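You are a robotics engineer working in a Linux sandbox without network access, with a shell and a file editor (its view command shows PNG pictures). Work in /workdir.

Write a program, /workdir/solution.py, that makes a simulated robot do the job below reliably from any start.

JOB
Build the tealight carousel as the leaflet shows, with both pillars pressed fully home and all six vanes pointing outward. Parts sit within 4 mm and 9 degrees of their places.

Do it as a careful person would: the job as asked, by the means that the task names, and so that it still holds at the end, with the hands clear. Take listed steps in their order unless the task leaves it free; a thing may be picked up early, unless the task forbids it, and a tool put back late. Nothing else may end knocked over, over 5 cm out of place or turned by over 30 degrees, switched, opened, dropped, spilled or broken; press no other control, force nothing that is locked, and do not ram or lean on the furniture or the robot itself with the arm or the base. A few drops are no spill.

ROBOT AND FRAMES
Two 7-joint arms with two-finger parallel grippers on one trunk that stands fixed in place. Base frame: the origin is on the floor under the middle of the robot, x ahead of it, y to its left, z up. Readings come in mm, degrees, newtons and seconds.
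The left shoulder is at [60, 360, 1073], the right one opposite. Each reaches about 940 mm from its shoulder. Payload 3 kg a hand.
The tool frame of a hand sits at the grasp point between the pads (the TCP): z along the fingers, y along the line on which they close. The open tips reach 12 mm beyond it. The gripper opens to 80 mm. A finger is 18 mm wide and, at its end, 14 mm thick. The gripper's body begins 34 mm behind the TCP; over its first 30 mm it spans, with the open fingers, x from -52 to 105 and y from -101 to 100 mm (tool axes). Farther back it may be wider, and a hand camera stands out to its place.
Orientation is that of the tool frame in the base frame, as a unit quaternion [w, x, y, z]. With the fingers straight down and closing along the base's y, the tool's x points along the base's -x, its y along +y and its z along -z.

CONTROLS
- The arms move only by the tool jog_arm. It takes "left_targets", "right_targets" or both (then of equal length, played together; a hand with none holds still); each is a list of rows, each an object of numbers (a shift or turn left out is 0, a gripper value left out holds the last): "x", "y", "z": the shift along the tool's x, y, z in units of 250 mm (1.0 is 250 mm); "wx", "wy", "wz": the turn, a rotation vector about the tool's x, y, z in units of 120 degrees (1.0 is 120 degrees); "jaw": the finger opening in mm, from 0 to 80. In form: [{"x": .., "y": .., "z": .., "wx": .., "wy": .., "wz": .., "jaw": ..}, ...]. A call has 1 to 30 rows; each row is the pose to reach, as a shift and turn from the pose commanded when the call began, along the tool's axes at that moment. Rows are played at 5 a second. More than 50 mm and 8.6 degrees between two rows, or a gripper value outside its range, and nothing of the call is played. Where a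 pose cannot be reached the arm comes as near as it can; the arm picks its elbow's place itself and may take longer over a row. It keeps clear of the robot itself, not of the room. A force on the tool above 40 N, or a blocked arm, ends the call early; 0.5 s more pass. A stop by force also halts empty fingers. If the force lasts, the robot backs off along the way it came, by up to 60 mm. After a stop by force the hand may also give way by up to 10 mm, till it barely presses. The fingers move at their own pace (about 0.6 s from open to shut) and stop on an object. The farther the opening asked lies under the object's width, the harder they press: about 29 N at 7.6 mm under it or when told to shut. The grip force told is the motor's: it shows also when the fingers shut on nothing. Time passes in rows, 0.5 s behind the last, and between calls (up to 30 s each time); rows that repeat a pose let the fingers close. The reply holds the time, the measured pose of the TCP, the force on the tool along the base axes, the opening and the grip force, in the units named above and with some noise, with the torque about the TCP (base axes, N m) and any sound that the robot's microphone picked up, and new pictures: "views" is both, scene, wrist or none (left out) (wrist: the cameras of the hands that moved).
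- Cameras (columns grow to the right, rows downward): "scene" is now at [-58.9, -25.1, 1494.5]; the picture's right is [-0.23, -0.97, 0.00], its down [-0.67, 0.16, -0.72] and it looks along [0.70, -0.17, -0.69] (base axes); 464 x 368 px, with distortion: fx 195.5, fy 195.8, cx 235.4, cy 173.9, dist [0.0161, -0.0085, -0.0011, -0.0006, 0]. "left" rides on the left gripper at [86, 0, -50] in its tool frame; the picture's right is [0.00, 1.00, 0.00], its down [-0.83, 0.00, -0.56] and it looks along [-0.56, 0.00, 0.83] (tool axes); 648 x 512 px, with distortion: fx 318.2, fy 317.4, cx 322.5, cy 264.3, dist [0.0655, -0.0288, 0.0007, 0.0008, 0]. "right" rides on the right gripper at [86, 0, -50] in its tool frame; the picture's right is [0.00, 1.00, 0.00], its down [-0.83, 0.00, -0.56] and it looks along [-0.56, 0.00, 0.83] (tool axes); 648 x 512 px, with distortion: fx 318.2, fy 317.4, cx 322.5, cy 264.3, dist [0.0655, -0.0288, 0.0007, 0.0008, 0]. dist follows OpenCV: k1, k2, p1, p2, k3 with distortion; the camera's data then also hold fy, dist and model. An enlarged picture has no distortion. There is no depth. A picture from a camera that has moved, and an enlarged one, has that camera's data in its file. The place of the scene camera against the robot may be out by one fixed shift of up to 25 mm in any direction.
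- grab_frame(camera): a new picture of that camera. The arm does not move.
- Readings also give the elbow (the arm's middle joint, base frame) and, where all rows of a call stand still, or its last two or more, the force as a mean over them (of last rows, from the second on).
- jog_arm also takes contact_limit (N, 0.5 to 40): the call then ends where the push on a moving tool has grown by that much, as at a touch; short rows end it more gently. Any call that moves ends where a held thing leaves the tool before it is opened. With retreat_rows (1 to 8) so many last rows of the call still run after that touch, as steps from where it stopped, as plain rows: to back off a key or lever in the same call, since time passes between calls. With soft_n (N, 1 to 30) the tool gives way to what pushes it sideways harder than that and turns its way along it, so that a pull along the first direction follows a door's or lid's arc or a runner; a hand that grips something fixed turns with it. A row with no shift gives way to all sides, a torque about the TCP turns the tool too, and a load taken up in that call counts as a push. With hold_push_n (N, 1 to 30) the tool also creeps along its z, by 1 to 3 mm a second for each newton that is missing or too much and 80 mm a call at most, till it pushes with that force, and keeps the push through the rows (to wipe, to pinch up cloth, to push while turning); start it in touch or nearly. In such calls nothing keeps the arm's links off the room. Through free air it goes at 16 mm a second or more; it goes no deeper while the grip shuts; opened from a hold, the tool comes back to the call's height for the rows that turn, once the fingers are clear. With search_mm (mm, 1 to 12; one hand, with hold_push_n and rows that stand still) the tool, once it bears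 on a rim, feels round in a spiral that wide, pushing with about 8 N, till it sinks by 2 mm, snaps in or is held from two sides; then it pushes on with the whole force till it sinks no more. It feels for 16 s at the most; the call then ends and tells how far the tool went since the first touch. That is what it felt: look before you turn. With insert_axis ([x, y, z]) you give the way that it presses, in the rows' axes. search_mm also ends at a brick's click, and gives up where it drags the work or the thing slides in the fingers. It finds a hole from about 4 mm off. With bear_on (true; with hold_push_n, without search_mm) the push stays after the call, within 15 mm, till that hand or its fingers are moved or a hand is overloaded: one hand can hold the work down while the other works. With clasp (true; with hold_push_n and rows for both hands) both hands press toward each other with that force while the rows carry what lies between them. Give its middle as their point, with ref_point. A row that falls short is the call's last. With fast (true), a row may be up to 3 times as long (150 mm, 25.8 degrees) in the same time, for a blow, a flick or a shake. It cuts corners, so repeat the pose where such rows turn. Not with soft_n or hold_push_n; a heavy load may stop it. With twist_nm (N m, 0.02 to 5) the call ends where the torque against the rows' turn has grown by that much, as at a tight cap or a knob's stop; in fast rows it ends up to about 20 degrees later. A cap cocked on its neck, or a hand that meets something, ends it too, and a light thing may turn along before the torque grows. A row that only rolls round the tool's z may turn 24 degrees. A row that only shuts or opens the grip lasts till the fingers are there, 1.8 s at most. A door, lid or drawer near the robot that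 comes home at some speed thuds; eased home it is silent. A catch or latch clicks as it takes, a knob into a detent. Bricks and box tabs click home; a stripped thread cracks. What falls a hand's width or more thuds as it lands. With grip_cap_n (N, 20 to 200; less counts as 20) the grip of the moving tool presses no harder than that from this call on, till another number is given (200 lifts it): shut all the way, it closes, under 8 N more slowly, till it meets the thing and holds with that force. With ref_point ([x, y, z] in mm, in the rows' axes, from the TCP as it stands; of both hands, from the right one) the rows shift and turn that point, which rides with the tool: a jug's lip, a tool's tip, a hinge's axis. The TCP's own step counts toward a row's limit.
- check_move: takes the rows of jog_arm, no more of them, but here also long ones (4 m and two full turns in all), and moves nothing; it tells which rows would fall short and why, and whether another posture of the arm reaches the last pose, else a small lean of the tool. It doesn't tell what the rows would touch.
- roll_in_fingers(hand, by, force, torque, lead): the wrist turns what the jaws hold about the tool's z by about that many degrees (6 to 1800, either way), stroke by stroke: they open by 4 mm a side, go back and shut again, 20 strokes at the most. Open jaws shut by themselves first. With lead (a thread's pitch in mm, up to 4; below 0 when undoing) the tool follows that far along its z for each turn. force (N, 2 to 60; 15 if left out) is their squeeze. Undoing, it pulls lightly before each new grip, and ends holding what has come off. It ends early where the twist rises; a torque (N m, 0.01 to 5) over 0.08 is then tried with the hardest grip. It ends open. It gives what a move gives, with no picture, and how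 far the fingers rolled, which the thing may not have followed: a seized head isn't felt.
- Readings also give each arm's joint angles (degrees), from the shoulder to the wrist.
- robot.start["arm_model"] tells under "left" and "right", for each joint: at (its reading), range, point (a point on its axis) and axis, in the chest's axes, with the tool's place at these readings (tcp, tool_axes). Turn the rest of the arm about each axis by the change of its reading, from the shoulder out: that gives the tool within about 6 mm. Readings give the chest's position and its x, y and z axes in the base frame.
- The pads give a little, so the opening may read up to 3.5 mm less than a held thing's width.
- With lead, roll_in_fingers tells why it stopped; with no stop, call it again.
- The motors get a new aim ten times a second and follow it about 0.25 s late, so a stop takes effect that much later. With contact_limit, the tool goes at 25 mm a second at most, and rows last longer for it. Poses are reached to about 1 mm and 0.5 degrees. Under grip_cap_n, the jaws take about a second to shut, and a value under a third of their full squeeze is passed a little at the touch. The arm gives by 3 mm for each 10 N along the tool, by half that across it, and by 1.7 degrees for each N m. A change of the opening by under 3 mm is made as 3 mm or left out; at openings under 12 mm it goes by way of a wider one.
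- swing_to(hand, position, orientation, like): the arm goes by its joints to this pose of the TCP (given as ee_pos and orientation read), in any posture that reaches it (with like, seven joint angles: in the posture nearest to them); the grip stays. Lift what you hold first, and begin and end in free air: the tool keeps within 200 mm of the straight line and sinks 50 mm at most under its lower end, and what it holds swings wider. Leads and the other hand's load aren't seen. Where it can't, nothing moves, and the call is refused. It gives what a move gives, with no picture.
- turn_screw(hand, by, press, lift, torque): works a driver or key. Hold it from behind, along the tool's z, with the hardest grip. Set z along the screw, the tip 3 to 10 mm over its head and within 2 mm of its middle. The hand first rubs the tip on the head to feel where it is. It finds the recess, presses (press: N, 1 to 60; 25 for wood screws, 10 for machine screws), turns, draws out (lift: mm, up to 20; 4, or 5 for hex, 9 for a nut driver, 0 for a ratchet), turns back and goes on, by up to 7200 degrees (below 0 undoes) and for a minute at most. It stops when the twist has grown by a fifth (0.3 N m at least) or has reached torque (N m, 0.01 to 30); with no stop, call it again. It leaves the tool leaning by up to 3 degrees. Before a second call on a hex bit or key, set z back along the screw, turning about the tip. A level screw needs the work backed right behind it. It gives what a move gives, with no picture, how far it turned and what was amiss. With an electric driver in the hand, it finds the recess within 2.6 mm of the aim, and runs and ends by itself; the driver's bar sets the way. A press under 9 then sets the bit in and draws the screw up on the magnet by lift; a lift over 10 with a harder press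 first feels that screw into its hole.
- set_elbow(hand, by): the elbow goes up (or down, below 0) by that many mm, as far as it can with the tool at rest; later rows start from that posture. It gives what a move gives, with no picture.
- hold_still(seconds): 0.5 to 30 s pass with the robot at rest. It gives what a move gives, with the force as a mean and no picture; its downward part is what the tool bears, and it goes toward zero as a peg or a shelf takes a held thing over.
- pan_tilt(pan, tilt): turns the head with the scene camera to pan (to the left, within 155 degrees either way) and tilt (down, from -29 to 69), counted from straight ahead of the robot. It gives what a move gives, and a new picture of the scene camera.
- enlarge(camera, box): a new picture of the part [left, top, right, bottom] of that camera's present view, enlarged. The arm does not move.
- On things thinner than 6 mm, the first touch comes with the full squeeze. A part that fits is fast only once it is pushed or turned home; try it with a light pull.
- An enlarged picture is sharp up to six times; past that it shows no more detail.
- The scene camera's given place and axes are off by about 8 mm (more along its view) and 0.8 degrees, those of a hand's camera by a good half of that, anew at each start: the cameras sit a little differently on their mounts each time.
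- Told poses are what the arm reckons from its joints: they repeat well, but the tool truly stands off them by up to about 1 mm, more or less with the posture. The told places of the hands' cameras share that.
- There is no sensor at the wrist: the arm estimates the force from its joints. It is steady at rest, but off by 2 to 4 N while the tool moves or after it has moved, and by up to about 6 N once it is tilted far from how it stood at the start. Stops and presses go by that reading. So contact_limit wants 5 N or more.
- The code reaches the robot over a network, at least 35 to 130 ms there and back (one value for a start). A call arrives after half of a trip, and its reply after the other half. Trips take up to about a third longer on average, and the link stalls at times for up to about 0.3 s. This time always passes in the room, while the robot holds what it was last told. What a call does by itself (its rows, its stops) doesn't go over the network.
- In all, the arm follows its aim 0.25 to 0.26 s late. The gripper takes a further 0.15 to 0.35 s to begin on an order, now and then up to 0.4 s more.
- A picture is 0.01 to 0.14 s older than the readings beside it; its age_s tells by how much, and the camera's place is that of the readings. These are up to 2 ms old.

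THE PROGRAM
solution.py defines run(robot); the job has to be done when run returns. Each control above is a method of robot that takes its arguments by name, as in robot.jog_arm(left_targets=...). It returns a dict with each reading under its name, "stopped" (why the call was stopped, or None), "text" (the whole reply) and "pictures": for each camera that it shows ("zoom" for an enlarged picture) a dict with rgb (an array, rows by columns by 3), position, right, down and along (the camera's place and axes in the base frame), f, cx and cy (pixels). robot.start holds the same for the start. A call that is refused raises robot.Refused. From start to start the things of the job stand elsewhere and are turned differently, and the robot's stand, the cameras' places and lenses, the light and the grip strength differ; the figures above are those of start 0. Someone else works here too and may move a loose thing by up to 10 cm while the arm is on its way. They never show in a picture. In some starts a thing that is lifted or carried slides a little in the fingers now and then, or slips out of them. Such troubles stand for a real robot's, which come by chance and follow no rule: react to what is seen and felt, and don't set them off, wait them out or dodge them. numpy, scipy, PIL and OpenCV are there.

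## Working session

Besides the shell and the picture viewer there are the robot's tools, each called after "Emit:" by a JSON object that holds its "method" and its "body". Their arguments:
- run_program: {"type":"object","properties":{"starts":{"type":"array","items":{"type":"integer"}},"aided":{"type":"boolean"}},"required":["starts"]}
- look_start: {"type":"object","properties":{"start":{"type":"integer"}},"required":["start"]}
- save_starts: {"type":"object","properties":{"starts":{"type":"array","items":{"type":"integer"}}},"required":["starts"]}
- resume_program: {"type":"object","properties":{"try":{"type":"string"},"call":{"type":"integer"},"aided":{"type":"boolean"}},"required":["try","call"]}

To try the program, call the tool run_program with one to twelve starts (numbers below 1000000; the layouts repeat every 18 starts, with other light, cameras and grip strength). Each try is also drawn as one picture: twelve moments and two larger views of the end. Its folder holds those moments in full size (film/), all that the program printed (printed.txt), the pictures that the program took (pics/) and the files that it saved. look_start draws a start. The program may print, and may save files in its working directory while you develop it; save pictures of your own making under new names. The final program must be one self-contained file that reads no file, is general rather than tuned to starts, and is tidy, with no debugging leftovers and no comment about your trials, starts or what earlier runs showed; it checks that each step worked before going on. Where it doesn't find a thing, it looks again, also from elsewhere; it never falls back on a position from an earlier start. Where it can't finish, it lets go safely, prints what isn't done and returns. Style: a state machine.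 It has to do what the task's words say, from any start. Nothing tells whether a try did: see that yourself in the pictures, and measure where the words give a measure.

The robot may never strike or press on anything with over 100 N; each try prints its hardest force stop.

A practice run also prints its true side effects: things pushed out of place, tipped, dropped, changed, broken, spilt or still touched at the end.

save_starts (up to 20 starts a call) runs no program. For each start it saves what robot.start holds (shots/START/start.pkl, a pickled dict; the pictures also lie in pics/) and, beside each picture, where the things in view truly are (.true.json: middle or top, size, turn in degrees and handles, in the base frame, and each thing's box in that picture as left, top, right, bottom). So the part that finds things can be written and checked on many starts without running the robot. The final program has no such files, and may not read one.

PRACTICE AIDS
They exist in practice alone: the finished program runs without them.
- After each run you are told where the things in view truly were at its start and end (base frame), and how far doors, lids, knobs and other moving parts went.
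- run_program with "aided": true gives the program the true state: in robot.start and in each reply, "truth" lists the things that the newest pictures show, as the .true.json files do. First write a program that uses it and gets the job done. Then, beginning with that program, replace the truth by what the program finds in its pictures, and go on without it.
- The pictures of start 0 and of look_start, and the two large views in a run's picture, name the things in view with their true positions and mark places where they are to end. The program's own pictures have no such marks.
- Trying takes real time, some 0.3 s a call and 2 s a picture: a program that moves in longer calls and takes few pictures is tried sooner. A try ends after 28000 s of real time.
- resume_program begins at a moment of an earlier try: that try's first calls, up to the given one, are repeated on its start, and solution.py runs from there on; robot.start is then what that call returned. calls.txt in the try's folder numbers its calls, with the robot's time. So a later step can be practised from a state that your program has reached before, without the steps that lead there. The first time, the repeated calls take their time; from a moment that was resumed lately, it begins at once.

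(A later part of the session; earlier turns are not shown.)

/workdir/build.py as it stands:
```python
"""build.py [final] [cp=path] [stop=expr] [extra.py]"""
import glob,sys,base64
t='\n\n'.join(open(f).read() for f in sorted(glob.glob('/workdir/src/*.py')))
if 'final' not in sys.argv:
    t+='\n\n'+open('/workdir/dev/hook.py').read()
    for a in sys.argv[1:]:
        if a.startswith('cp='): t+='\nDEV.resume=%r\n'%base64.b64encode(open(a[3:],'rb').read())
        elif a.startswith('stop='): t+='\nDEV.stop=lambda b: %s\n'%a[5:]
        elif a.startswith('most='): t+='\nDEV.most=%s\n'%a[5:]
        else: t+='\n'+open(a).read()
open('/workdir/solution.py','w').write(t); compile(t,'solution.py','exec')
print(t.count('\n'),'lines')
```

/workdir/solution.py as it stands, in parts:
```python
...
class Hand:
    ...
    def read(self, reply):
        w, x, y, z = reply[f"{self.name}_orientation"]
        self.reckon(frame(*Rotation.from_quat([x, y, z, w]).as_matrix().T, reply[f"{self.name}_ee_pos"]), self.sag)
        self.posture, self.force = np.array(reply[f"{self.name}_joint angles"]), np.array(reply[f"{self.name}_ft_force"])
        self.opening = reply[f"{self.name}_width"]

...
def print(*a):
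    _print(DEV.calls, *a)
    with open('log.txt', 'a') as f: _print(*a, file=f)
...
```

```bash
cd /workdir && sed -n 22,219p src/a_geometry.py; python3 build.py final; awk 'length>120{print FILENAME": "FNR": "length}' src/*.py | tr '\n' ';'; python3 -m pyflakes solution.py 2>&1 | head; python3 - <<'E'
import ast,re,collections
t=open('/workdir/solution.py').read(); tree=ast.parse(t)
names=collections.Counter(n.id for n in ast.walk(tree) if isinstance(n,ast.Name) and isinstance(n.ctx,ast.Load))
attrs=collections.Counter(n.attr for n in ast.walk(tree) if isinstance(n,ast.Attribute) and isinstance(n.ctx,ast.Load))
for n in tree.body:
    if isinstance(n,ast.Assign):
        for x in ast.walk(n.targets[0]):
            if isinstance(x,ast.Name) and not names[x.id]: print('unused const',x.id)
    if isinstance(n,(ast.FunctionDef,ast.ClassDef)) and not names[n.name]: print('unused',n.name)
    if isinstance(n,ast.ClassDef):
        for m in n.body:
            if isinstance(m,ast.FunctionDef) and not attrs[m.name] and not m.name.startswith('__'): print('unused method',n.name,m.name)
    if isinstance(n,(ast.Import,ast.ImportFrom)):
        for a in n.names:
            if not names[a.asname or a.name]: print('unused import',a.name)
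for a in {n.attr for n in ast.walk(tree) if isinstance(n,ast.Attribute) and isinstance(n.ctx,ast.Store)}:
    if not attrs[a]: print('unused attr',a)
for f in ast.walk(tree):
    if isinstance(f,ast.FunctionDef):
        ld={n.id for n in ast.walk(f) if isinstance(n,ast.Name) and isinstance(n.ctx,ast.Load)}
        st={n.id for n in ast.walk(f) if isinstance(n,ast.Name) and isinstance(n.ctx,ast.Store)}|{a.arg for a in f.args.args+f.args.kwonlyargs}
        if st-ld-{'_','self'}: print('unused local',f.name,st-ld-{'_','self'})
E
```

```text
# ---------------------------------------------------------------------------------------------------------------------
# Geometry
# ---------------------------------------------------------------------------------------------------------------------

X, Y, Z = np.eye(3)
HERE = np.eye(4)
RANDOM = np.random.default_rng(0)
inverse = np.linalg.inv


def length(vectors):
    return np.linalg.norm(vectors, axis=-1)


def unit(vectors):
    return vectors / np.maximum(length(vectors), 1e-9)[..., None]


def shift(offsets):
    offsets = np.asarray(offsets, float)
    poses = np.tile(HERE, offsets.shape[:-1] + (1, 1))
    poses[..., :3, 3] = offsets
    return poses


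def turn(rotvecs):
    rotvecs = np.asarray(rotvecs, float)
    poses = np.tile(HERE, rotvecs.shape[:-1] + (1, 1))
    matrices = Rotation.from_rotvec(rotvecs.reshape(-1, 3), degrees=True).as_matrix()
    poses[..., :3, :3] = matrices.reshape(rotvecs.shape[:-1] + (3, 3))
    return poses


def about(axis, degrees):
    return turn(np.multiply.outer(degrees, axis))


def frame(x, y, z, origin=(0, 0, 0)):
    pose = shift(origin)
    pose[:3, :3] = Rotation.from_matrix(np.column_stack([x, y, z])).as_matrix()
    return pose


def levelled(up):
    """The shortest turn that brings this direction to the vertical."""
    return turn(unit(np.cross(up, Z) + 1e-6 * X) * angle(np.asarray(up, float), Z)[..., None])


def rotvec(poses):
    matrices = poses[..., :3, :3]
    return Rotation.from_matrix(matrices.reshape(-1, 3, 3)).as_rotvec(degrees=True).reshape(matrices.shape[:-1])


def origin(poses):
    return poses[..., :3, 3]


def heading(poses):
    return np.degrees(np.arctan2(poses[..., 1, 0], poses[..., 0, 0]))


def angle(a, b):
    return np.degrees(np.arccos(np.clip((unit(a) * unit(b)).sum(-1), -1, 1)))


def carry(poses, points):
    """The points, given in the frame of each pose, in the frame that the poses are given in."""
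    return np.atleast_2d(points) @ poses[..., :3, :3].swapaxes(-1, -2) + poses[..., None, :3, 3]


def nudged(poses, steps):
    """The poses shifted by steps[:3] and turned by steps[3:] about their own origins, along the outer axes."""
    moved = turn(steps[..., 3:]) @ poses
    moved[..., :3, 3] = origin(poses) + steps[..., :3]
    return moved


def step_between(start, goal):
    """The step that nudges the start onto the goal."""
    return np.concatenate([origin(goal) - origin(start), rotvec(goal @ inverse(start))], axis=-1)


def around(point, radius):
    return point + radius * np.concatenate([np.eye(3), -np.eye(3)])


def circle(radius, z, centre=(0, 0), corners=32):
    a = np.linspace(0, 2 * np.pi, corners, endpoint=False)
    return np.column_stack([centre[0] + radius * np.cos(a), centre[1] + radius * np.sin(a), np.full(corners, z)])


class Solids(namedtuple("Solids", "poses halves roundings")):
    """Boxes whose edges along z may be rounded, up to a cylinder. The poses may stand for many placings of them."""

    def at(self, poses):
        return self._replace(poses=poses[..., None, :, :] @ self.poses)


def joined(groups):
    placings = np.broadcast_shapes(*(group.poses.shape[:-3] for group in groups))
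    poses = [np.broadcast_to(group.poses, placings + group.poses.shape[-3:]) for group in groups]
    return Solids(np.concatenate(poses, -3), *(np.concatenate([group[k] for group in groups]) for k in (1, 2)))


def nearest_inside(points, halves, roundings):
    """The point of a solid that is nearest to each point, in the solid's own frame."""
    core = halves - roundings[..., None] * (1, 1, 0)
    clipped = np.clip(points, -core, core)
    rest = (points - clipped) * (1, 1, 0)
    return clipped + rest * np.minimum(1, roundings / (length(rest) + 1e-9))[..., None]


def separation(a, b):
    """The gap between each solid of a and its partner in b, or a little less; below 0 where they overlap."""
    axes = a.poses[:, :3, :3].swapaxes(1, 2) @ b.poses[:, :3, :3]
    far = centre = np.einsum("ki,kij->kj", origin(b.poses) - origin(a.poses), a.poses[:, :3, :3])
    for _ in range(3):
        near = nearest_inside(far, a.halves, a.roundings)
        far = nearest_inside(np.einsum("ki,kij->kj", near - centre, axes), b.halves, b.roundings)
        far = centre + np.einsum("kij,kj->ki", axes, far)
    faces = np.concatenate([np.broadcast_to(np.eye(3), axes.shape), axes.swapaxes(1, 2)], 1)
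    edges = np.cross(faces[:, :3, None], faces[:, None, 3:]).reshape(-1, 9, 3)
    ways = unit(np.concatenate([faces, edges, (far - near)[:, None]], 1) + 1e-6)
    gaps = np.abs(ways @ centre[..., None])[..., 0]
    for solids, own in ((a, np.abs(ways)), (b, np.abs(ways @ axes))):
        rounded_off = own[..., 0] + own[..., 1] - np.hypot(own[..., 0], own[..., 1])
        gaps -= (own @ solids.halves[..., None])[..., 0] - solids.roundings[:, None] * rounded_off
    return gaps.max(1)


def clearances(movers, others, cap=15.0):
    """For each placing of the movers, their gap to each of the other solids, up to the cap."""
    count = len(movers.poses)
    gaps = np.full((count, len(others.halves)), cap)
    poses = np.broadcast_to(others.poses, (count,) + others.poses.shape[-3:])
    pairs = [np.zeros((3, 0), int)]
    centres, reaches = np.ascontiguousarray(origin(movers.poses)), np.square(length(movers.halves) + cap)
    for k, half in enumerate(others.halves):
        outside = np.maximum(np.abs((centres - origin(poses[:, k, None])) @ poses[:, k, :3, :3]) - half, 0)
        placing, mover = np.nonzero(np.einsum("pmi,pmi->pm", outside, outside) < reaches)
        pairs.append([placing, mover, np.full(len(mover), k)])
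    pairs = np.hstack(pairs)
    for start in range(0, pairs.shape[1], 4000):
        placing, mover, k = pairs[:, start:start + 4000]
        a = Solids(movers.poses[placing, mover], movers.halves[mover], movers.roundings[mover])
        np.minimum.at(gaps, (placing, k), separation(a, Solids(poses[placing, k], others.halves[k], others.roundings[k])))
    return gaps


class Lump:
    """A convex piece of one colour: the hull of some points, which are given in the frame of the pose."""

    def __init__(self, points, colour=None, pose=HERE, rounding=0.0):
        low, high = points.min(0), points.max(0)
        half = (high - low) / 2
        self.solids = Solids(pose @ shift([low + half]), half[None], np.array([min(rounding, *half[:2])]))
        self.colour = colour
        hull = ConvexHull(carry(pose, points))
        self.corners = hull.points[hull.vertices]
        self.triangles = hull.points[hull.simplices]
        self.planes = np.unique(hull.equations.round(5), axis=0)
        self.centre, self.radius = origin(self.solids.poses[0]), length(half)
        normals = hull.equations[:, :3]
        face, k = np.nonzero(hull.neighbors > np.arange(len(normals))[:, None])
        other = hull.neighbors[face, k]
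        bent = (normals[face] * normals[other]).sum(1) < 0.99999
        face, k, other = face[bent], k[bent], other[bent]
        self.edges = np.stack([self.triangles[face, (k + 1) % 3], self.triangles[face, (k + 2) % 3]], axis=1)
        self.edge_normals = np.stack([normals[face], normals[other]], axis=1)

    def skin(self, spacing):
        """Points on the surface, about that far apart."""
        points = [self.corners]
        for triangle in self.triangles:
            n = int(length(triangle - np.roll(triangle, 1, 0)).max() / spacing) + 1
            i, j = np.triu_indices(n + 1)
            points.append(np.column_stack([i, j - i, n - j]) @ triangle / n)
        points = np.concatenate(points)
        return points[np.unique(np.floor(points / spacing), axis=0, return_index=True)[1]]

    def crossing(self, eye, points):
        """Where the rays from the eye through the points enter and leave the lump: 0 at the eye, 1 at the point."""
        slope = (points - eye) @ self.planes[:, :3].T
        slope[np.abs(slope) < 1e-9] = 1e-9
        t = -(self.planes[:, :3] @ eye + self.planes[:, 3]) / slope
        return np.where(slope < 0, t, 0).max(1), np.where(slope > 0, t, np.inf).min(1)


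def box(xs, ys, zs, colour=None, pose=HERE, rounding=0.0, bevel=0.0):
    corners = np.array(list(itertools.product(xs, ys, zs)), float)
    inward = bevel * np.sign(corners.mean(0) - corners)
    return Lump(np.concatenate([corners + inward * (1 - axis) for axis in (X, Y, Z)]), colour, pose, rounding)


def lathe(profile, colour=None, centre=(0, 0), corners=32, pose=HERE):
    """A turned piece; the profile lists (radius, height)."""
    return Lump(np.concatenate([circle(r, z, centre, corners) for r, z in profile]), colour, pose, np.inf)
2527 lines
src/a_geometry.py: 168: 122;src/c_vision.py: 46: 121;src/d_search.py: 61: 123;src/d_search.py: 123: 122;src/e_arm.py: 84: 122;src/e_arm.py: 110: 122;src/f_cell.py: 23: 121;src/f_cell.py: 40: 121;src/f_cell.py: 93: 123;src/f_cell.py: 216: 121;src/f_cell.py: 249: 123;src/f_cell.py: 264: 122;src/g_planner.py: 85: 131;src/g_planner.py: 86: 126;src/g_planner.py: 89: 124;src/g_planner.py: 202: 124;src/g_planner.py: 233: 121;src/g_planner.py: 241: 123;src/g_planner.py: 243: 126;src/g_planner.py: 269: 123;src/g_planner.py: 346: 125;src/g_planner.py: 419: 122;src/g_planner.py: 463: 129;src/h_stock.py: 92: 121;src/h_stock.py: 172: 122;src/h_stock.py: 199: 121;src/h_stock.py: 208: 121;src/h_stock.py: 319: 121;src/i_machine.py: 68: 124;src/i_machine.py: 333: 140;src/i_machine.py: 335: 121;
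python3.13: No module named pyflakes
unused run
unused attr force
unused local release {'cell'}
```

```bash
cd /workdir && awk 'length>120{print FILENAME":"FNR":"$0}' src/*.py | sed 's#src/##'; sed -n 1,218p src/c_vision.py
```

```text
a_geometry.py:168:        np.minimum.at(gaps, (placing, k), separation(a, Solids(poses[placing, k], others.halves[k], others.roundings[k])))
c_vision.py:46:        return dict(shares, white=shares["white"] * (light > 1.12 * mat), black=light < 0.45 * mat, brass=shares["wood"])
d_search.py:61:    """The best of the poses, with their ratings, after a random descent. The edge is a point on the table's front edge."""
d_search.py:123:    doubt += any(other.shape is shape and length(other.centre - body.centre) < 8 for other in known if shape is not RACKS)
e_arm.py:84:        """The postures through which the arm goes by itself, from this one on, as it is jogged through the tool poses."""
e_arm.py:110:            postures = np.clip(postures + step * (25 / np.maximum(np.abs(step).max(1), 25))[:, None], self.low, self.high)
f_cell.py:23:    """A gripper with its arm and its camera. The sag is how the tool stands off its told pose in the present posture."""
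f_cell.py:40:        self.posture, self.force = np.array(reply[f"{self.name}_joint angles"]), np.array(reply[f"{self.name}_ft_force"])
f_cell.py:93:    count = int(40 * max(length(steps[:, :3]).max() / 42, length(steps[:, 3:]).max() / 7.5, effort(start, end) / 1000)) + 1
f_cell.py:216:        """Brings the arm into the posture. The other one, if empty, makes room for that and for the further postures."""
f_cell.py:249:            gaps, left = (clearances(arm.solids(rows), others, 80.0) for rows in (leg, arm.trace(tools[1:], hand.posture)))
f_cell.py:264:            return self.call("swing_to", hand=hand.name, position=origin(tool).tolist(), orientation=orientation.tolist(),
g_planner.py:85:    Grasps(BEAM, np.concatenate([about(Z, np.array([0, 180.0])) @ flip for flip in (HERE, shift(BEAM_TOP * Z) @ about(X, 180.0))]),
g_planner.py:86:           fan((37, 0, 7.5), Y, -Z, 21.6, range(-20, 21, 10), 0, 7.5), fan((30, 0, 7.5), Y, -Z, 21.6, (-10, 0, 10), 0.1, 7.5),
g_planner.py:89:    Grasps(FINIAL, ALL_ROUND, round_fan(9.5, 18, range(0, 46, 10), 0, 6), round_fan(8.5, 18, range(55, 136, 20), 0.2, 7.5)),
g_planner.py:202:        """For each hand and grasp, the cost of the rest of the way to the goal; and the same for each rest on the table."""
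g_planner.py:233:            costs = (grasps.costs + onward)[kind] + np.square(variations / (99, 30, 2.2, 8 if racked else 14, 20)).sum(1)
g_planner.py:241:                k = k[clearances(hand_solids(backed(approaches[k], by), openings[k] + PLAY), part.shape.solids).min(1) > 1]
g_planner.py:243:            return [(Pick(costs[i] + cost, hand, part, approaches[i], grips[i], grasps.widths[kind[i]], openings[i], posture),
g_planner.py:269:        return self.best_pick(part, dict.fromkeys(self.cell.hands, tables.min(0, initial=3.0 if len(tables) else BLOCKED)))
g_planner.py:346:            found = [np.concatenate(pair) for pair in zip(found, (tools, costs + angle(tools[:, :3, 2], -Z) / 30, postures))]
g_planner.py:419:        grips, picks = np.tile(ALL_ROUND, (5, 1, 1)) @ shift(height * Z) @ DOWNWARD @ about_pads(np.outer(pitches, Y)), []
g_planner.py:463:        costs += 1.5 * np.square(unit(eyes - centre) @ np.array([unit((origin(other.camera) - centre) * (1, 1, 0)), Z]).T).sum(1)
h_stock.py:92:    tealights = [Seat(TEALIGHT, base, shift((*ring, BASE_TOP + RING_HEIGHT - RING_DEPTH)), RING_DEPTH) for ring in RINGS]
h_stock.py:172:        tones = chroma(np.concatenate([sample(view.rgb, at[None])[0, view.shows(at)] for view, at in zip(views, pixels)]))
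h_stock.py:199:        racks.pose = max((on_edges(RACKS, racks.pose @ shift(x * X), views, evidence, cell.parts, (3, 3, 2, 0.1, 0.1, 1))
h_stock.py:208:        cell.top = np.percentile([carry(body.pose, body.shape.corners)[:, 2].min() for body in [racks] + cell.parts], 35)
h_stock.py:319:        """Takes what the bearer seems to have moved from its pose for the sag of the hands, lest the reckoning creep."""
i_machine.py:68:        pick = planner.next_pick(parts, [seat.pose() for seat in self.seats if seat.shape is shape and not seat.part], held)
i_machine.py:333:            degrees = heading(inverse(seat.part.pose) @ seat.pose()) + np.arange(0, 360, 90 if shape is TREE else 360 / seat.shape.symmetry)
i_machine.py:335:            costs = (seat.part.pose @ about(Z, degrees) @ self.seat.place)[:, 0, 3] if shape is TREE else np.abs(degrees)
# ---------------------------------------------------------------------------------------------------------------------
# Vision: fitting the models to the edges in pictures
# ---------------------------------------------------------------------------------------------------------------------

CONTRAST = np.array([[1 / 3, 1, 0], [1 / 3, -1, 1], [1 / 3, 0, -1]], np.float32) * np.float32([1, 2, 2])
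# The support that is granted to a body whose outline is hidden.
UNSEEN = 0.62
KINDRED = {"wood": "warm", "walnut": "warm", "brass": "warm", "white": "grey"}


def ramp(values, low, high):
    return np.clip((values - low) / (high - low), 0, 1)


def chroma(rgb):
    return -np.diff(np.log(rgb + 3), axis=-1)


def colour_shares(rgb, cast):
    """How much each pixel is of each colour, from 0 to 1. The cast is the chroma that the camera gives to the mat."""
    a, b = np.moveaxis(chroma(rgb) - cast, -1, 0)
    red, green = ramp(a - 1.2 * np.maximum(b, 0), 0.3, 0.5), ramp(-a, 0.16, 0.32)
    warm = ramp(a + b, 0.23, 0.39) * (1 - red) * (1 - green)
    walnut = warm * ramp(a - b, 0.04, 0.13)
    grey = 1 - np.maximum(np.maximum(red, green), warm)
    return {"red": red, "green": green, "warm": warm, "walnut": walnut, "wood": warm - walnut, "grey": grey,
            "brass": warm * ramp(b, 0.37, 0.57), "white": grey * ramp(a, 0.01, 0.045)}


class View:
    """A picture without distortion, with the pose of its camera and the hands as they stood when it was taken."""

    def __init__(self, picture, pose, hand, cast, blockers=()):
        self.rgb = picture["rgb"].astype(np.float32)
        self.focal, self.middle = picture["f"], np.array([picture["cx"], picture["cy"]])
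        self.size = np.array(self.rgb.shape[1::-1])
        self.pose, self.hand, self.cast, self.blockers = pose, hand, cast, list(blockers)
        self.pads = None

    def shares(self):
        """The picture's colours, with white and black told from the mat by their brightness."""
        rgb = cv2.GaussianBlur(self.rgb, (0, 0), 1.0 if self.focal > 600 else 0.6)
        shares, light = colour_shares(rgb, self.cast), rgb.mean(2)
        mat = np.median(light[shares["grey"] >= np.percentile(shares["grey"], 80)])
        return dict(shares, white=shares["white"] * (light > 1.12 * mat), black=light < 0.45 * mat, brass=shares["wood"])

    def project(self, points):
        """Pixels and depths of points of the base frame."""
        local = (points - origin(self.pose)) @ self.pose[:3, :3]
        depth = np.maximum(local[..., 2], 1.0)
        return local[..., :2] / depth[..., None] * self.focal + self.middle, depth

    def shows(self, pixels, border=0):
        return ((pixels >= border) & (pixels <= self.size - 1 - border)).all(-1)


def sample(image, pixels):
    """The image's values at an N x M x 2 array of pixels."""
    return cv2.remap(image, pixels.astype(np.float32), None, cv2.INTER_LINEAR, borderMode=cv2.BORDER_REPLICATE)


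def lumps_on_rays(eye, points, bodies):
    """Yields body, lump and where each ray enters and leaves it, for the lumps that come near any of the rays."""
    rays = unit(points - eye)
    for body in bodies:
        if length(np.cross(rays, body.centre - eye)).min() < body.shape.radius:
            back = inverse(body.pose)
            local_eye, local_points = carry(back, eye)[0], carry(back, points)
            local_rays = rays @ body.pose[:3, :3]
            for lump in body.shape.lumps:
                near = length(np.cross(local_rays, lump.centre - local_eye)) < lump.radius
                if near.any():
                    enter, leave = np.ones(len(points)), np.zeros(len(points))
                    enter[near], leave[near] = lump.crossing(local_eye, local_points[near])
                    yield body, lump, enter, leave


def outline(body, view, scene, count=240):
    """Points on the body's visible outlines, the outward normals of their planes of sight, and their pieces."""
    eye = carry(inverse(body.pose), origin(view.pose))[0]
    pieces = body.shape.pieces
    edges, owners = [], []
    for i, piece in enumerate(pieces):
        sight = eye - piece.edges[:, 0]
        if isinstance(piece, Mark):
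            seen = ((sight * piece.must_face).sum(1) > 0) & ((sight * piece.must_not_face).sum(1) < 0)
            seen &= angle(sight, -piece.must_not_face[0]) < (75 if piece.colour == "shade" else 85)
        else:
            seen = (sight[:, None] * piece.edge_normals).sum(-1).prod(1) < 0
        edges.append(piece.edges[seen])
        owners += [i] * seen.sum()
    edges, owners = np.concatenate(edges), np.array(owners, int)
    if not len(edges):
        return edges[:, 0], edges[:, 1], owners
    span = length(np.cross(unit(edges[:, 0] - eye), unit(edges[:, 1] - eye)))
    span *= np.array([(sum(span[owners == i]) + 1e-6) ** -0.3 for i in range(len(pieces))])[owners]
    at = np.interp((np.arange(count) + 0.5) / count * span.sum(), np.append(0, span.cumsum()), np.arange(len(span) + 1))
    edges, owners = edges[at.astype(int)], owners[at.astype(int)]
    points = edges[:, 0] + (at % 1)[:, None] * (edges[:, 1] - edges[:, 0])
    normals = unit(np.cross(edges[:, 0] - eye, edges[:, 1] - eye))
    inside = np.array([piece.centre for piece in pieces])[owners] - eye
    normals *= -np.sign((normals * inside).sum(1))[:, None]
    colours = body.shape.colours[owners]

    world = carry(body.pose, points)
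    keep = view.shows(view.project(world)[0], 6)
    beside = carry(body.pose, points + 0.4 * normals)
    marked = np.array([isinstance(piece, Mark) for piece in pieces])[owners]
    others = [other for other in scene if other is not body] + view.blockers
    for other, lump, enter, leave in lumps_on_rays(origin(view.pose), beside, [body] + others):
        crossed = (leave > enter) & ~(marked & (lump is body.shape.lumps[0]) & (other is body))
        keep &= ~(crossed & (enter < 0.998)) & ~(crossed & (colours == lump.colour) & (other is body))
    return points[keep], normals[keep], owners[keep]


def edge_candidates(view, points, normals, colours, reach, count=4):
    """For each outline point, the likeliest edges within reach: their planes of sight (camera axes) and scores."""
    pixels, depth = view.project(points)
    across = unit((normals @ view.pose[:3, :3])[:, :2])
    along = across[:, ::-1] * (1, -1)
    wanted = reach * view.focal / np.median(depth)
    pitch = max(1.0, wanted / 24)
    steps = np.arange(-int(wanted / pitch) - 8, int(wanted / pitch) + 9) * pitch
    lines = pixels[:, None] + steps[:, None] * across[:, None]
    rgb = sum(sample(view.rgb, lines + k * pitch * along[:, None]) for k in (-2, -1, 0, 1, 2)) / 5
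    tones = rgb @ CONTRAST
    slope = ndimage.gaussian_filter1d(tones, 1.2, axis=1, order=1)
    size = length(slope)
    grain = np.median(size)
    strength = np.maximum(size - grain, 0) / (ndimage.uniform_filter1d(tones[..., 0], 7, axis=1) + 15)
    score = strength / (strength + 0.04) * side_agreement(view, rgb, slope, colours)
    before, after = np.roll(size, 1, 1), np.roll(size, -1, 1)
    score *= (size >= before) & (size > after) & view.shows(lines, 2)
    score[:, :6] = score[:, -6:] = 0
    offset = steps + pitch * 0.5 * (after - before) / np.maximum(2 * size - before - after, 1e-6)
    best = np.argsort(-score, axis=1)[:, :count]
    score, offset = np.take_along_axis(score, best, 1), np.take_along_axis(offset, best, 1)
    found = pixels[:, None] + np.where(score > 0, offset, 0)[..., None] * across[:, None] - view.middle
    planes = np.dstack([np.repeat(across[:, None], count, 1), -(found * across[:, None]).sum(-1) / view.focal])
    return unit(planes), score


def side_agreement(view, rgb, slope, colours):
    """How well the colours on the two sides of each spot on the lines suit the edge of a piece of its colour."""
    shares = colour_shares(rgb, view.cast)
    agreement = np.ones(rgb.shape[:2])
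    for colour in set(colours):
        rows = colours == colour
        if colour in ("shade", "black"):
            agreement[rows] = np.where(slope[rows, :, 0] > 0, 1.0, 0.1)
        elif colour != "metal":
            own = ndimage.uniform_filter1d(shares[colour][rows], 3, axis=1)
            kin = ndimage.uniform_filter1d(shares[KINDRED.get(colour, colour)][rows], 3, axis=1)
            agreement[rows] = (0.15 + 0.85 * np.roll(kin, 3, 1)) * (1 - 0.6 * np.roll(own, -4, 1))
    return agreement


def fit(loose, views, scene, reaches=(3.0, 1.2, 0.6), drift=None, mounts=False):
    """Moves the loose bodies till their outlines lie on the edges in the views.

    loose maps each body to how far it may be off: along and about the axes of its pivot. drift gives, for each hand,
    how far its pictures may have been taken from their told poses. With mounts, one common correction of each hand's
    camera is found as well. Returns for each body the share of its outline that was found, and these corrections.
    """
    bodies = list(loose)
    hands = sorted({view.hand for view in views}) if mounts else []
    drift = drift or {}
    spreads = [loose[body] for body in bodies] + [(6, 6, 6, 0.8, 0.8, 0.8)] * len(hands)
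    spreads += [drift.get(view.hand, 0.2) * np.array([1, 1, 1, 0.15, 0.15, 0.15]) for view in views]
    stiffness = 1 / np.square(np.array(spreads, float).ravel())
    x = np.zeros((len(spreads), 6))
    blocks = [[len(bodies) + len(hands) + j] + [len(bodies) + i for i, hand in enumerate(hands) if hand == view.hand]
              for j, view in enumerate(views)]
    pivots, view_starts = [body.pivot for body in bodies], [view.pose for view in views]
    body_starts = [inverse(body.pivot) @ body.pose for body in bodies]
    for reach in reaches:
        matches = []
        for (i, body), (j, view) in itertools.product(enumerate(bodies), enumerate(views)):
            if body.shape is OPEN_PADS and body is not view.pads:
                continue
            points, normals, owners = outline(body, view, scene)
            if len(points) > 5:
                world, normals = carry(body.pose, points), normals @ body.pose[:3, :3].T
                colours = body.shape.colours[owners]
                matches.append((i, j, points) + edge_candidates(view, world, normals, colours, reach))
        for width in reach * np.array([0.7, 0.5, 0.35, 0.25, 0.25]):
            curvature, pull = np.diag(stiffness), stiffness * x.ravel()
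            found, wanted = np.zeros((2, len(bodies)))
            for i, j, points, planes, scores in matches:
                body, view = bodies[i], views[j]
                world = carry(body.pose, points)
                local = (world - origin(view.pose)) @ view.pose[:3, :3]
                pixel = np.median(local[:, 2]) / view.focal
                errors = (planes * local[:, None]).sum(-1)
                weights = scores / (1 + np.square(errors / max(width, 0.6 * pixel))) ** 2
                rows = np.arange(len(points)), weights.argmax(1)
                error, weight, plane = errors[rows], weights[rows], planes[rows]
                normal = plane @ view.pose[:3, :3].T @ pivots[i][:3, :3]
                lever = carry(inverse(pivots[i]), world) - x[i, :3]
                of_body = np.hstack([normal, np.radians(np.cross(lever, normal))])
                of_view = -np.hstack([plane, np.radians(np.cross(local, plane))])
                jacobian = np.hstack([of_body] + [of_view] * len(blocks[j]))
                index = (6 * np.array([i] + blocks[j])[:, None] + np.arange(6)).ravel()
                weighted = jacobian.T * weight / np.square(0.3 + 1.5 * pixel)
                curvature[np.ix_(index, index)] += weighted @ jacobian
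                pull[index] += weighted @ error
                found[i] += ((np.abs(error) < 0.3 + pixel) * np.minimum(scores[rows] / 0.3, 1)).sum()
                wanted[i] += len(points)
            x -= np.linalg.solve(curvature, pull).reshape(-1, 6)
            for i, body in enumerate(bodies):
                body.move_to(pivots[i] @ nudged(HERE, x[i]) @ body_starts[i], bodies)
            for j, view in enumerate(views):
                view.pose = view_starts[j] @ nudged(HERE, x[blocks[j]].sum(0))
    for view, pose in zip(views, view_starts):
        view.fitted, view.pose = view.pose, pose
    support = dict(zip(bodies, (found + 20 * UNSEEN) / (wanted + 20)))
    return support, {hand: nudged(HERE, x[len(bodies) + i]) for i, hand in enumerate(hands)}
```

```bash
cd /workdir && cat src/d_search.py
```

```text
# ---------------------------------------------------------------------------------------------------------------------
# Vision: finding things by their colour
# ---------------------------------------------------------------------------------------------------------------------

ON_TOP, ANY_WAY, FIXED = np.array([1, 1, 0, 0, 0, 1.0]), np.ones(6), np.full(6, 0.01)
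SPINNERS = TURNTABLE, HUB


def silhouettes(view, bodies, margin, colours=None):
    """The mask of the bodies' pieces in the view (of these colours only, if given), widened by the margin in mm."""
    mask = np.zeros(view.rgb.shape[:2], np.uint8)
    for body in bodies:
        for piece in body.shape.lumps + list(body.shape.marks):
            if colours is None or piece.colour in colours:
                pixels, depth = view.project(carry(body.pose, piece.corners))
                if depth.min() > 10 and (pixels.max(0) > 0).all() and (pixels.min(0) < view.size).all():
                    hull = cv2.convexHull(pixels.round().astype(np.int32))
                    cv2.fillConvexPoly(mask, hull, 1)
                    cv2.polylines(mask, [hull], True, 1, int(2 * margin * view.focal / depth.mean()) + 1)
    return mask > 0


class Evidence:
    """Where a view shows a shape's colours that the known bodies don't account for."""

    def __init__(self, view, shape, known, margin=2.0):
        self.view, self.maps = view, {}
        hidden = silhouettes(view, view.blockers, 2.0)
        covered = silhouettes(view, [body for body in known if body.shape.pieces], margin) | (view.shares["grey"] < 0.5)
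        for colour in shape.dots:
            alike = ("wood", "walnut", "brass") if KINDRED.get(colour) == "warm" else (colour,)
            explained = silhouettes(view, known, margin, alike) & (view.shares[KINDRED.get(colour, colour)] > 0.3)
            own = (view.shares[colour] > 0.45) & ~explained & ~hidden
            floor = np.where(covered, -0.3, -0.3 if colour == "white" else -1.0)
            floor[explained | hidden] = 0
            away = cv2.distanceTransform((~own).astype(np.uint8), cv2.DIST_L2, 3) / view.focal
            self.maps[colour] = np.dstack([np.minimum(away, 1), floor]).astype(np.float32)

    def rate(self, points, colour, blur):
        """1 for points on the colour, -1 for points more than blur off it, and 0 where the view can't tell."""
        pixels, depth = self.view.project(points)
        away, floor = np.moveaxis(sample(self.maps[colour], pixels), -1, 0)
        shown = self.view.shows(pixels) & (depth > 20)
        value = np.maximum(1 - 2 * away * depth / blur, floor) * shown
        return value, shown * np.where(value == 0, 0.4, 1)


def rating(shape, poses, evidence, blur=2.0):
    """How well the shape at each pose agrees with the colours in the views, from -1 to 1."""
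    total, seen, count = 0, 0, 0
    for colour, dots in shape.dots.items():
        points = carry(poses, dots).astype(np.float32)
        count += len(dots)
        for source in evidence:
            value, shown = source.rate(points, colour, blur)
            total, seen = total + value.sum(1), seen + shown.sum(1)
    return total / np.maximum(seen, 0.6 * count * min(3, len(evidence)))


def improved(shape, poses, freedom, evidence, edge, start=8.0, keep=40):
    """The best of the poses, with their ratings, after a random descent. The edge is a point on the table's front edge."""
    scale = freedom * ([0.6] * 3 + [36 / shape.radius] * 3)
    for i, size in enumerate(np.geomspace(start, 0.4, 14)):
        corners = carry(poses, shape.corners[::3]) - edge
        sunk = np.minimum(corners[..., 0], -corners[..., 2]).max(1)
        scores = rating(shape, poses, evidence, 1.5 * size + 1) - 0.05 * np.maximum(sunk - 1, 0)
        best = scores.reshape(6, -1).argmax(0) * keep + np.arange(keep) if i else np.arange(len(poses))
        best = best[np.argsort(-scores[best])][:keep if size > start / 3 else 12]
        leaders, scores, keep = poses[best], scores[best], len(best)
        steps = RANDOM.normal(size=(6 * keep, 6)) * scale * size
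        steps[:keep] = 0
        poses = nudged(np.tile(leaders @ shift(shape.centre), (6, 1, 1)), steps) @ shift(-shape.centre)
    return leaders, scores


def onto_colour(shape, colour, poses, evidence, area):
    """The poses shifted sideways so that the shape covers spots of its colour within the area."""
    dots = shape.dots[colour]
    anchors = carry(poses, dots)[np.arange(len(poses)), RANDOM.integers(len(dots), size=len(poses))]
    low, high = area
    pitch = max(2.0, np.sqrt(np.prod(high - low) / 16000))
    grid = np.stack(np.meshgrid(np.arange(low[0], high[0], pitch), np.arange(low[1], high[1], pitch)), -1)
    levels, which = np.unique(np.round(anchors[:, 2] / 8) * 8, return_inverse=True)
    offsets = np.zeros_like(anchors)
    for k, level in enumerate(levels):
        spots = np.dstack([grid, np.full(grid.shape[:2], level)])
        value, shown = np.sum([source.rate(spots, colour, 8.0) for source in evidence], 0)
        odds = np.maximum(value / np.maximum(shown, 0.6 * min(3, len(evidence))), 0).ravel() ** 4 + 1e-12
        rows = which == k
        picked = grid.reshape(-1, 2)[RANDOM.choice(len(odds), rows.sum(), p=odds / odds.sum())]
        offsets[rows, :2] = picked - anchors[rows, :2]
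    return shift(offsets) @ poses


def spun(shape, pose, views):
    """The pose turned about the shape's own axis so that its holes lie on the darkest spots."""
    poses = pose @ about(Z, np.arange(-180 / shape.symmetry, 180 / shape.symmetry, 1.5))
    contrast = np.zeros(len(poses))
    for view in views:
        light = np.log(cv2.GaussianBlur(view.rgb.mean(2), (0, 0), 1.0) + 10)
        for mark in shape.marks:
            rim = mark.corners - mark.centre
            inner, outer = (view.project(carry(poses, mark.centre + rim * k))[0] for k in (0.6, 1.6))
            step = np.median(sample(light, outer), 1) - sample(light, inner).mean(1)
            contrast += np.clip(step, -0.3, 0.6) * view.shows(outer).all(1)
    return poses[contrast.argmax()]


class Find(namedtuple("Find", "pose colour edges doubt")):
    """A pose, how well the colours and the edges agree with it, and how unlikely it was beforehand."""

    @property
    def score(self):
        return self.colour + self.edges - self.doubt


def on_edges(shape, pose, views, evidence, known, slack, doubt=0.0, drift=None):
    body = Body(shape, pose)
    if shape in (BASE, TURNTABLE, HUB):
        fit({body: slack}, views, known, (4.0, 2.0), drift)
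        body.pose = spun(shape, body.pose, views)
    support = fit({body: slack}, views, known, (4.0, 2.0, 1.0), drift)[0][body]
    doubt += any(other.shape is shape and length(other.centre - body.centre) < 8 for other in known if shape is not RACKS)
    return Find(body.pose, rating(shape, body.pose[None], evidence)[0], support, doubt)


def catch_up(body, slack, views, scene, drift):
    """Moves the body to where it fits clearly better, in case it has slipped or spun farther than one fit reaches."""
    start, pivot, finds = body.pose, body.pivot, []
    steps = RANDOM.uniform(-1, 1, (48, 6)) * np.linspace(1.5, 8, 48)[:, None] * slack * (np.array(slack) >= 1)
    if body.grip is not None:
        steps = np.vstack([np.outer(np.arange(6, 31, 6), (-pivot[2, 0], 0, -pivot[2, 2], 0, 0, 0)), steps])
    if body.seat and body.shape in SPINNERS:
        most = 180 if body.markers else 180 / body.shape.symmetry
        steps = np.outer(sorted(np.arange(6 - most, most, 12), key=abs), (0, 0, 0, 0, 0, 1))
    for count, step in enumerate(np.vstack([np.zeros(6), steps])):
        body.move_to(pivot @ nudged(HERE, step) @ inverse(pivot) @ start)
        support = fit({body: np.multiply(slack, 2)}, views, scene, (4.0, 1.5, 0.8), drift)[0][body]
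        if body.markers:
            markers = {Body(marker.shape, marker.pose): (1, 1, 1, 2, 2, 2) for marker in body.markers}
            others = [other for other in scene if other not in body.markers] + list(markers)
            support = (support + np.mean(list(fit(markers, views, others, (4.0, 1.5), drift)[0].values()))) / 2
        finds.append((support - 0.05 * (count > 0), body.pose if count else start))
        if max(find[0] for find in finds) > (0.55 if body.shape is BASE else 0.78):
            break
    body.move_to(max(finds, key=lambda find: find[0])[1])


def camera_error(bodies, views, scene, offsets):
    """The correction of the views' camera, near one of the offsets, that lays the bodies' outlines on the edges."""
    told, tries = [view.pose for view in views], []
    for offset in offsets:
        for view, pose in zip(views, told):
            view.pose = pose @ shift(offset)
        support, errors = fit(dict.fromkeys(bodies, FIXED), views, scene, (4.0, 2.0, 1.0), mounts=True)
        tries.append((np.mean(list(support.values())) - length(offset) / 500, shift(offset) @ errors[views[0].hand]))
    error = max(tries, key=lambda tried: tried[0])[1]
    for view, pose in zip(views, told):
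        view.pose = pose @ error
    return error


def search(shape, views, known, area, racks, count=900):
    """The likeliest pose of one more thing of this shape: in the racks, or on their table within the area."""
    evidence, top = [Evidence(view, shape, known) for view in views], racks[2, 3]
    rests = [(rest, ON_TOP, 0.0) for rest in shape.usual]
    if shape.fallen:
        poses = np.array(shape.usual + shape.fallen)[RANDOM.integers(len(shape.usual + shape.fallen), size=count)]
        askew = shape.grounded(turn(RANDOM.normal(size=(count, 3)) * 20) @ poses)
        rests += [(rest, ON_TOP, 0.12) for rest in shape.fallen]
        rests += [(shift(np.outer(RANDOM.choice([-10, 0, 0, 10, BASE_TOP], count), Z)) @ askew, ANY_WAY, 0.18)]
    spins = about(Z, RANDOM.uniform(-1, 1, count) * (5 if shape is RACKS else 180))
    poses = np.concatenate([shift(top * Z) @ spins @ rest for rest, _, _ in rests])
    colours = list(shape.dots)[:2 if shape is TURNTABLE else 1]
    for i, colour in enumerate(colours):
        poses[i::len(colours)] = onto_colour(shape, colour, poses[i::len(colours)], evidence, area)
    groups = np.split(poses, len(rests))
    if shape.racked:
        groups, rests = groups + [racks @ np.array(shape.racked)], rests + [(None, ON_TOP, 0.0)]
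    leaders = []
    for poses, (_, freedom, doubt) in zip(groups, rests):
        poses, scores = improved(shape, poses, freedom, evidence, carry(racks, FRONT * X)[0])
        tilt = 0.1 if shape is BASE else 1.5
        slack = (3, 3, 1, tilt, tilt, 8) if freedom is ON_TOP else (3, 3, 3, 8, 8, 8)
        others = np.flatnonzero(length(origin(poses) - origin(poses[0])) > 10)
        leaders += [(scores[i] - doubt, poses[i], slack, doubt) for i in [0, *others[:1]]]
    leaders.sort(key=lambda leader: -leader[0])
    finds = [on_edges(shape, pose, views, evidence, known, slack, doubt)
             for score, pose, slack, doubt in leaders[:6] if score > leaders[0][0] - 0.3]
    for find in sorted(finds, key=lambda find: -find.score)[:3] if shape is VANE else ():
        finds += [on_edges(shape, pose, views, evidence, known, (4, 4, 4, 12, 12, 12), max(find.doubt, 0.1))
                  for pose in (find.pose, find.pose @ VANE_FLIP)]
    return max(finds, key=lambda find: find.score)
```

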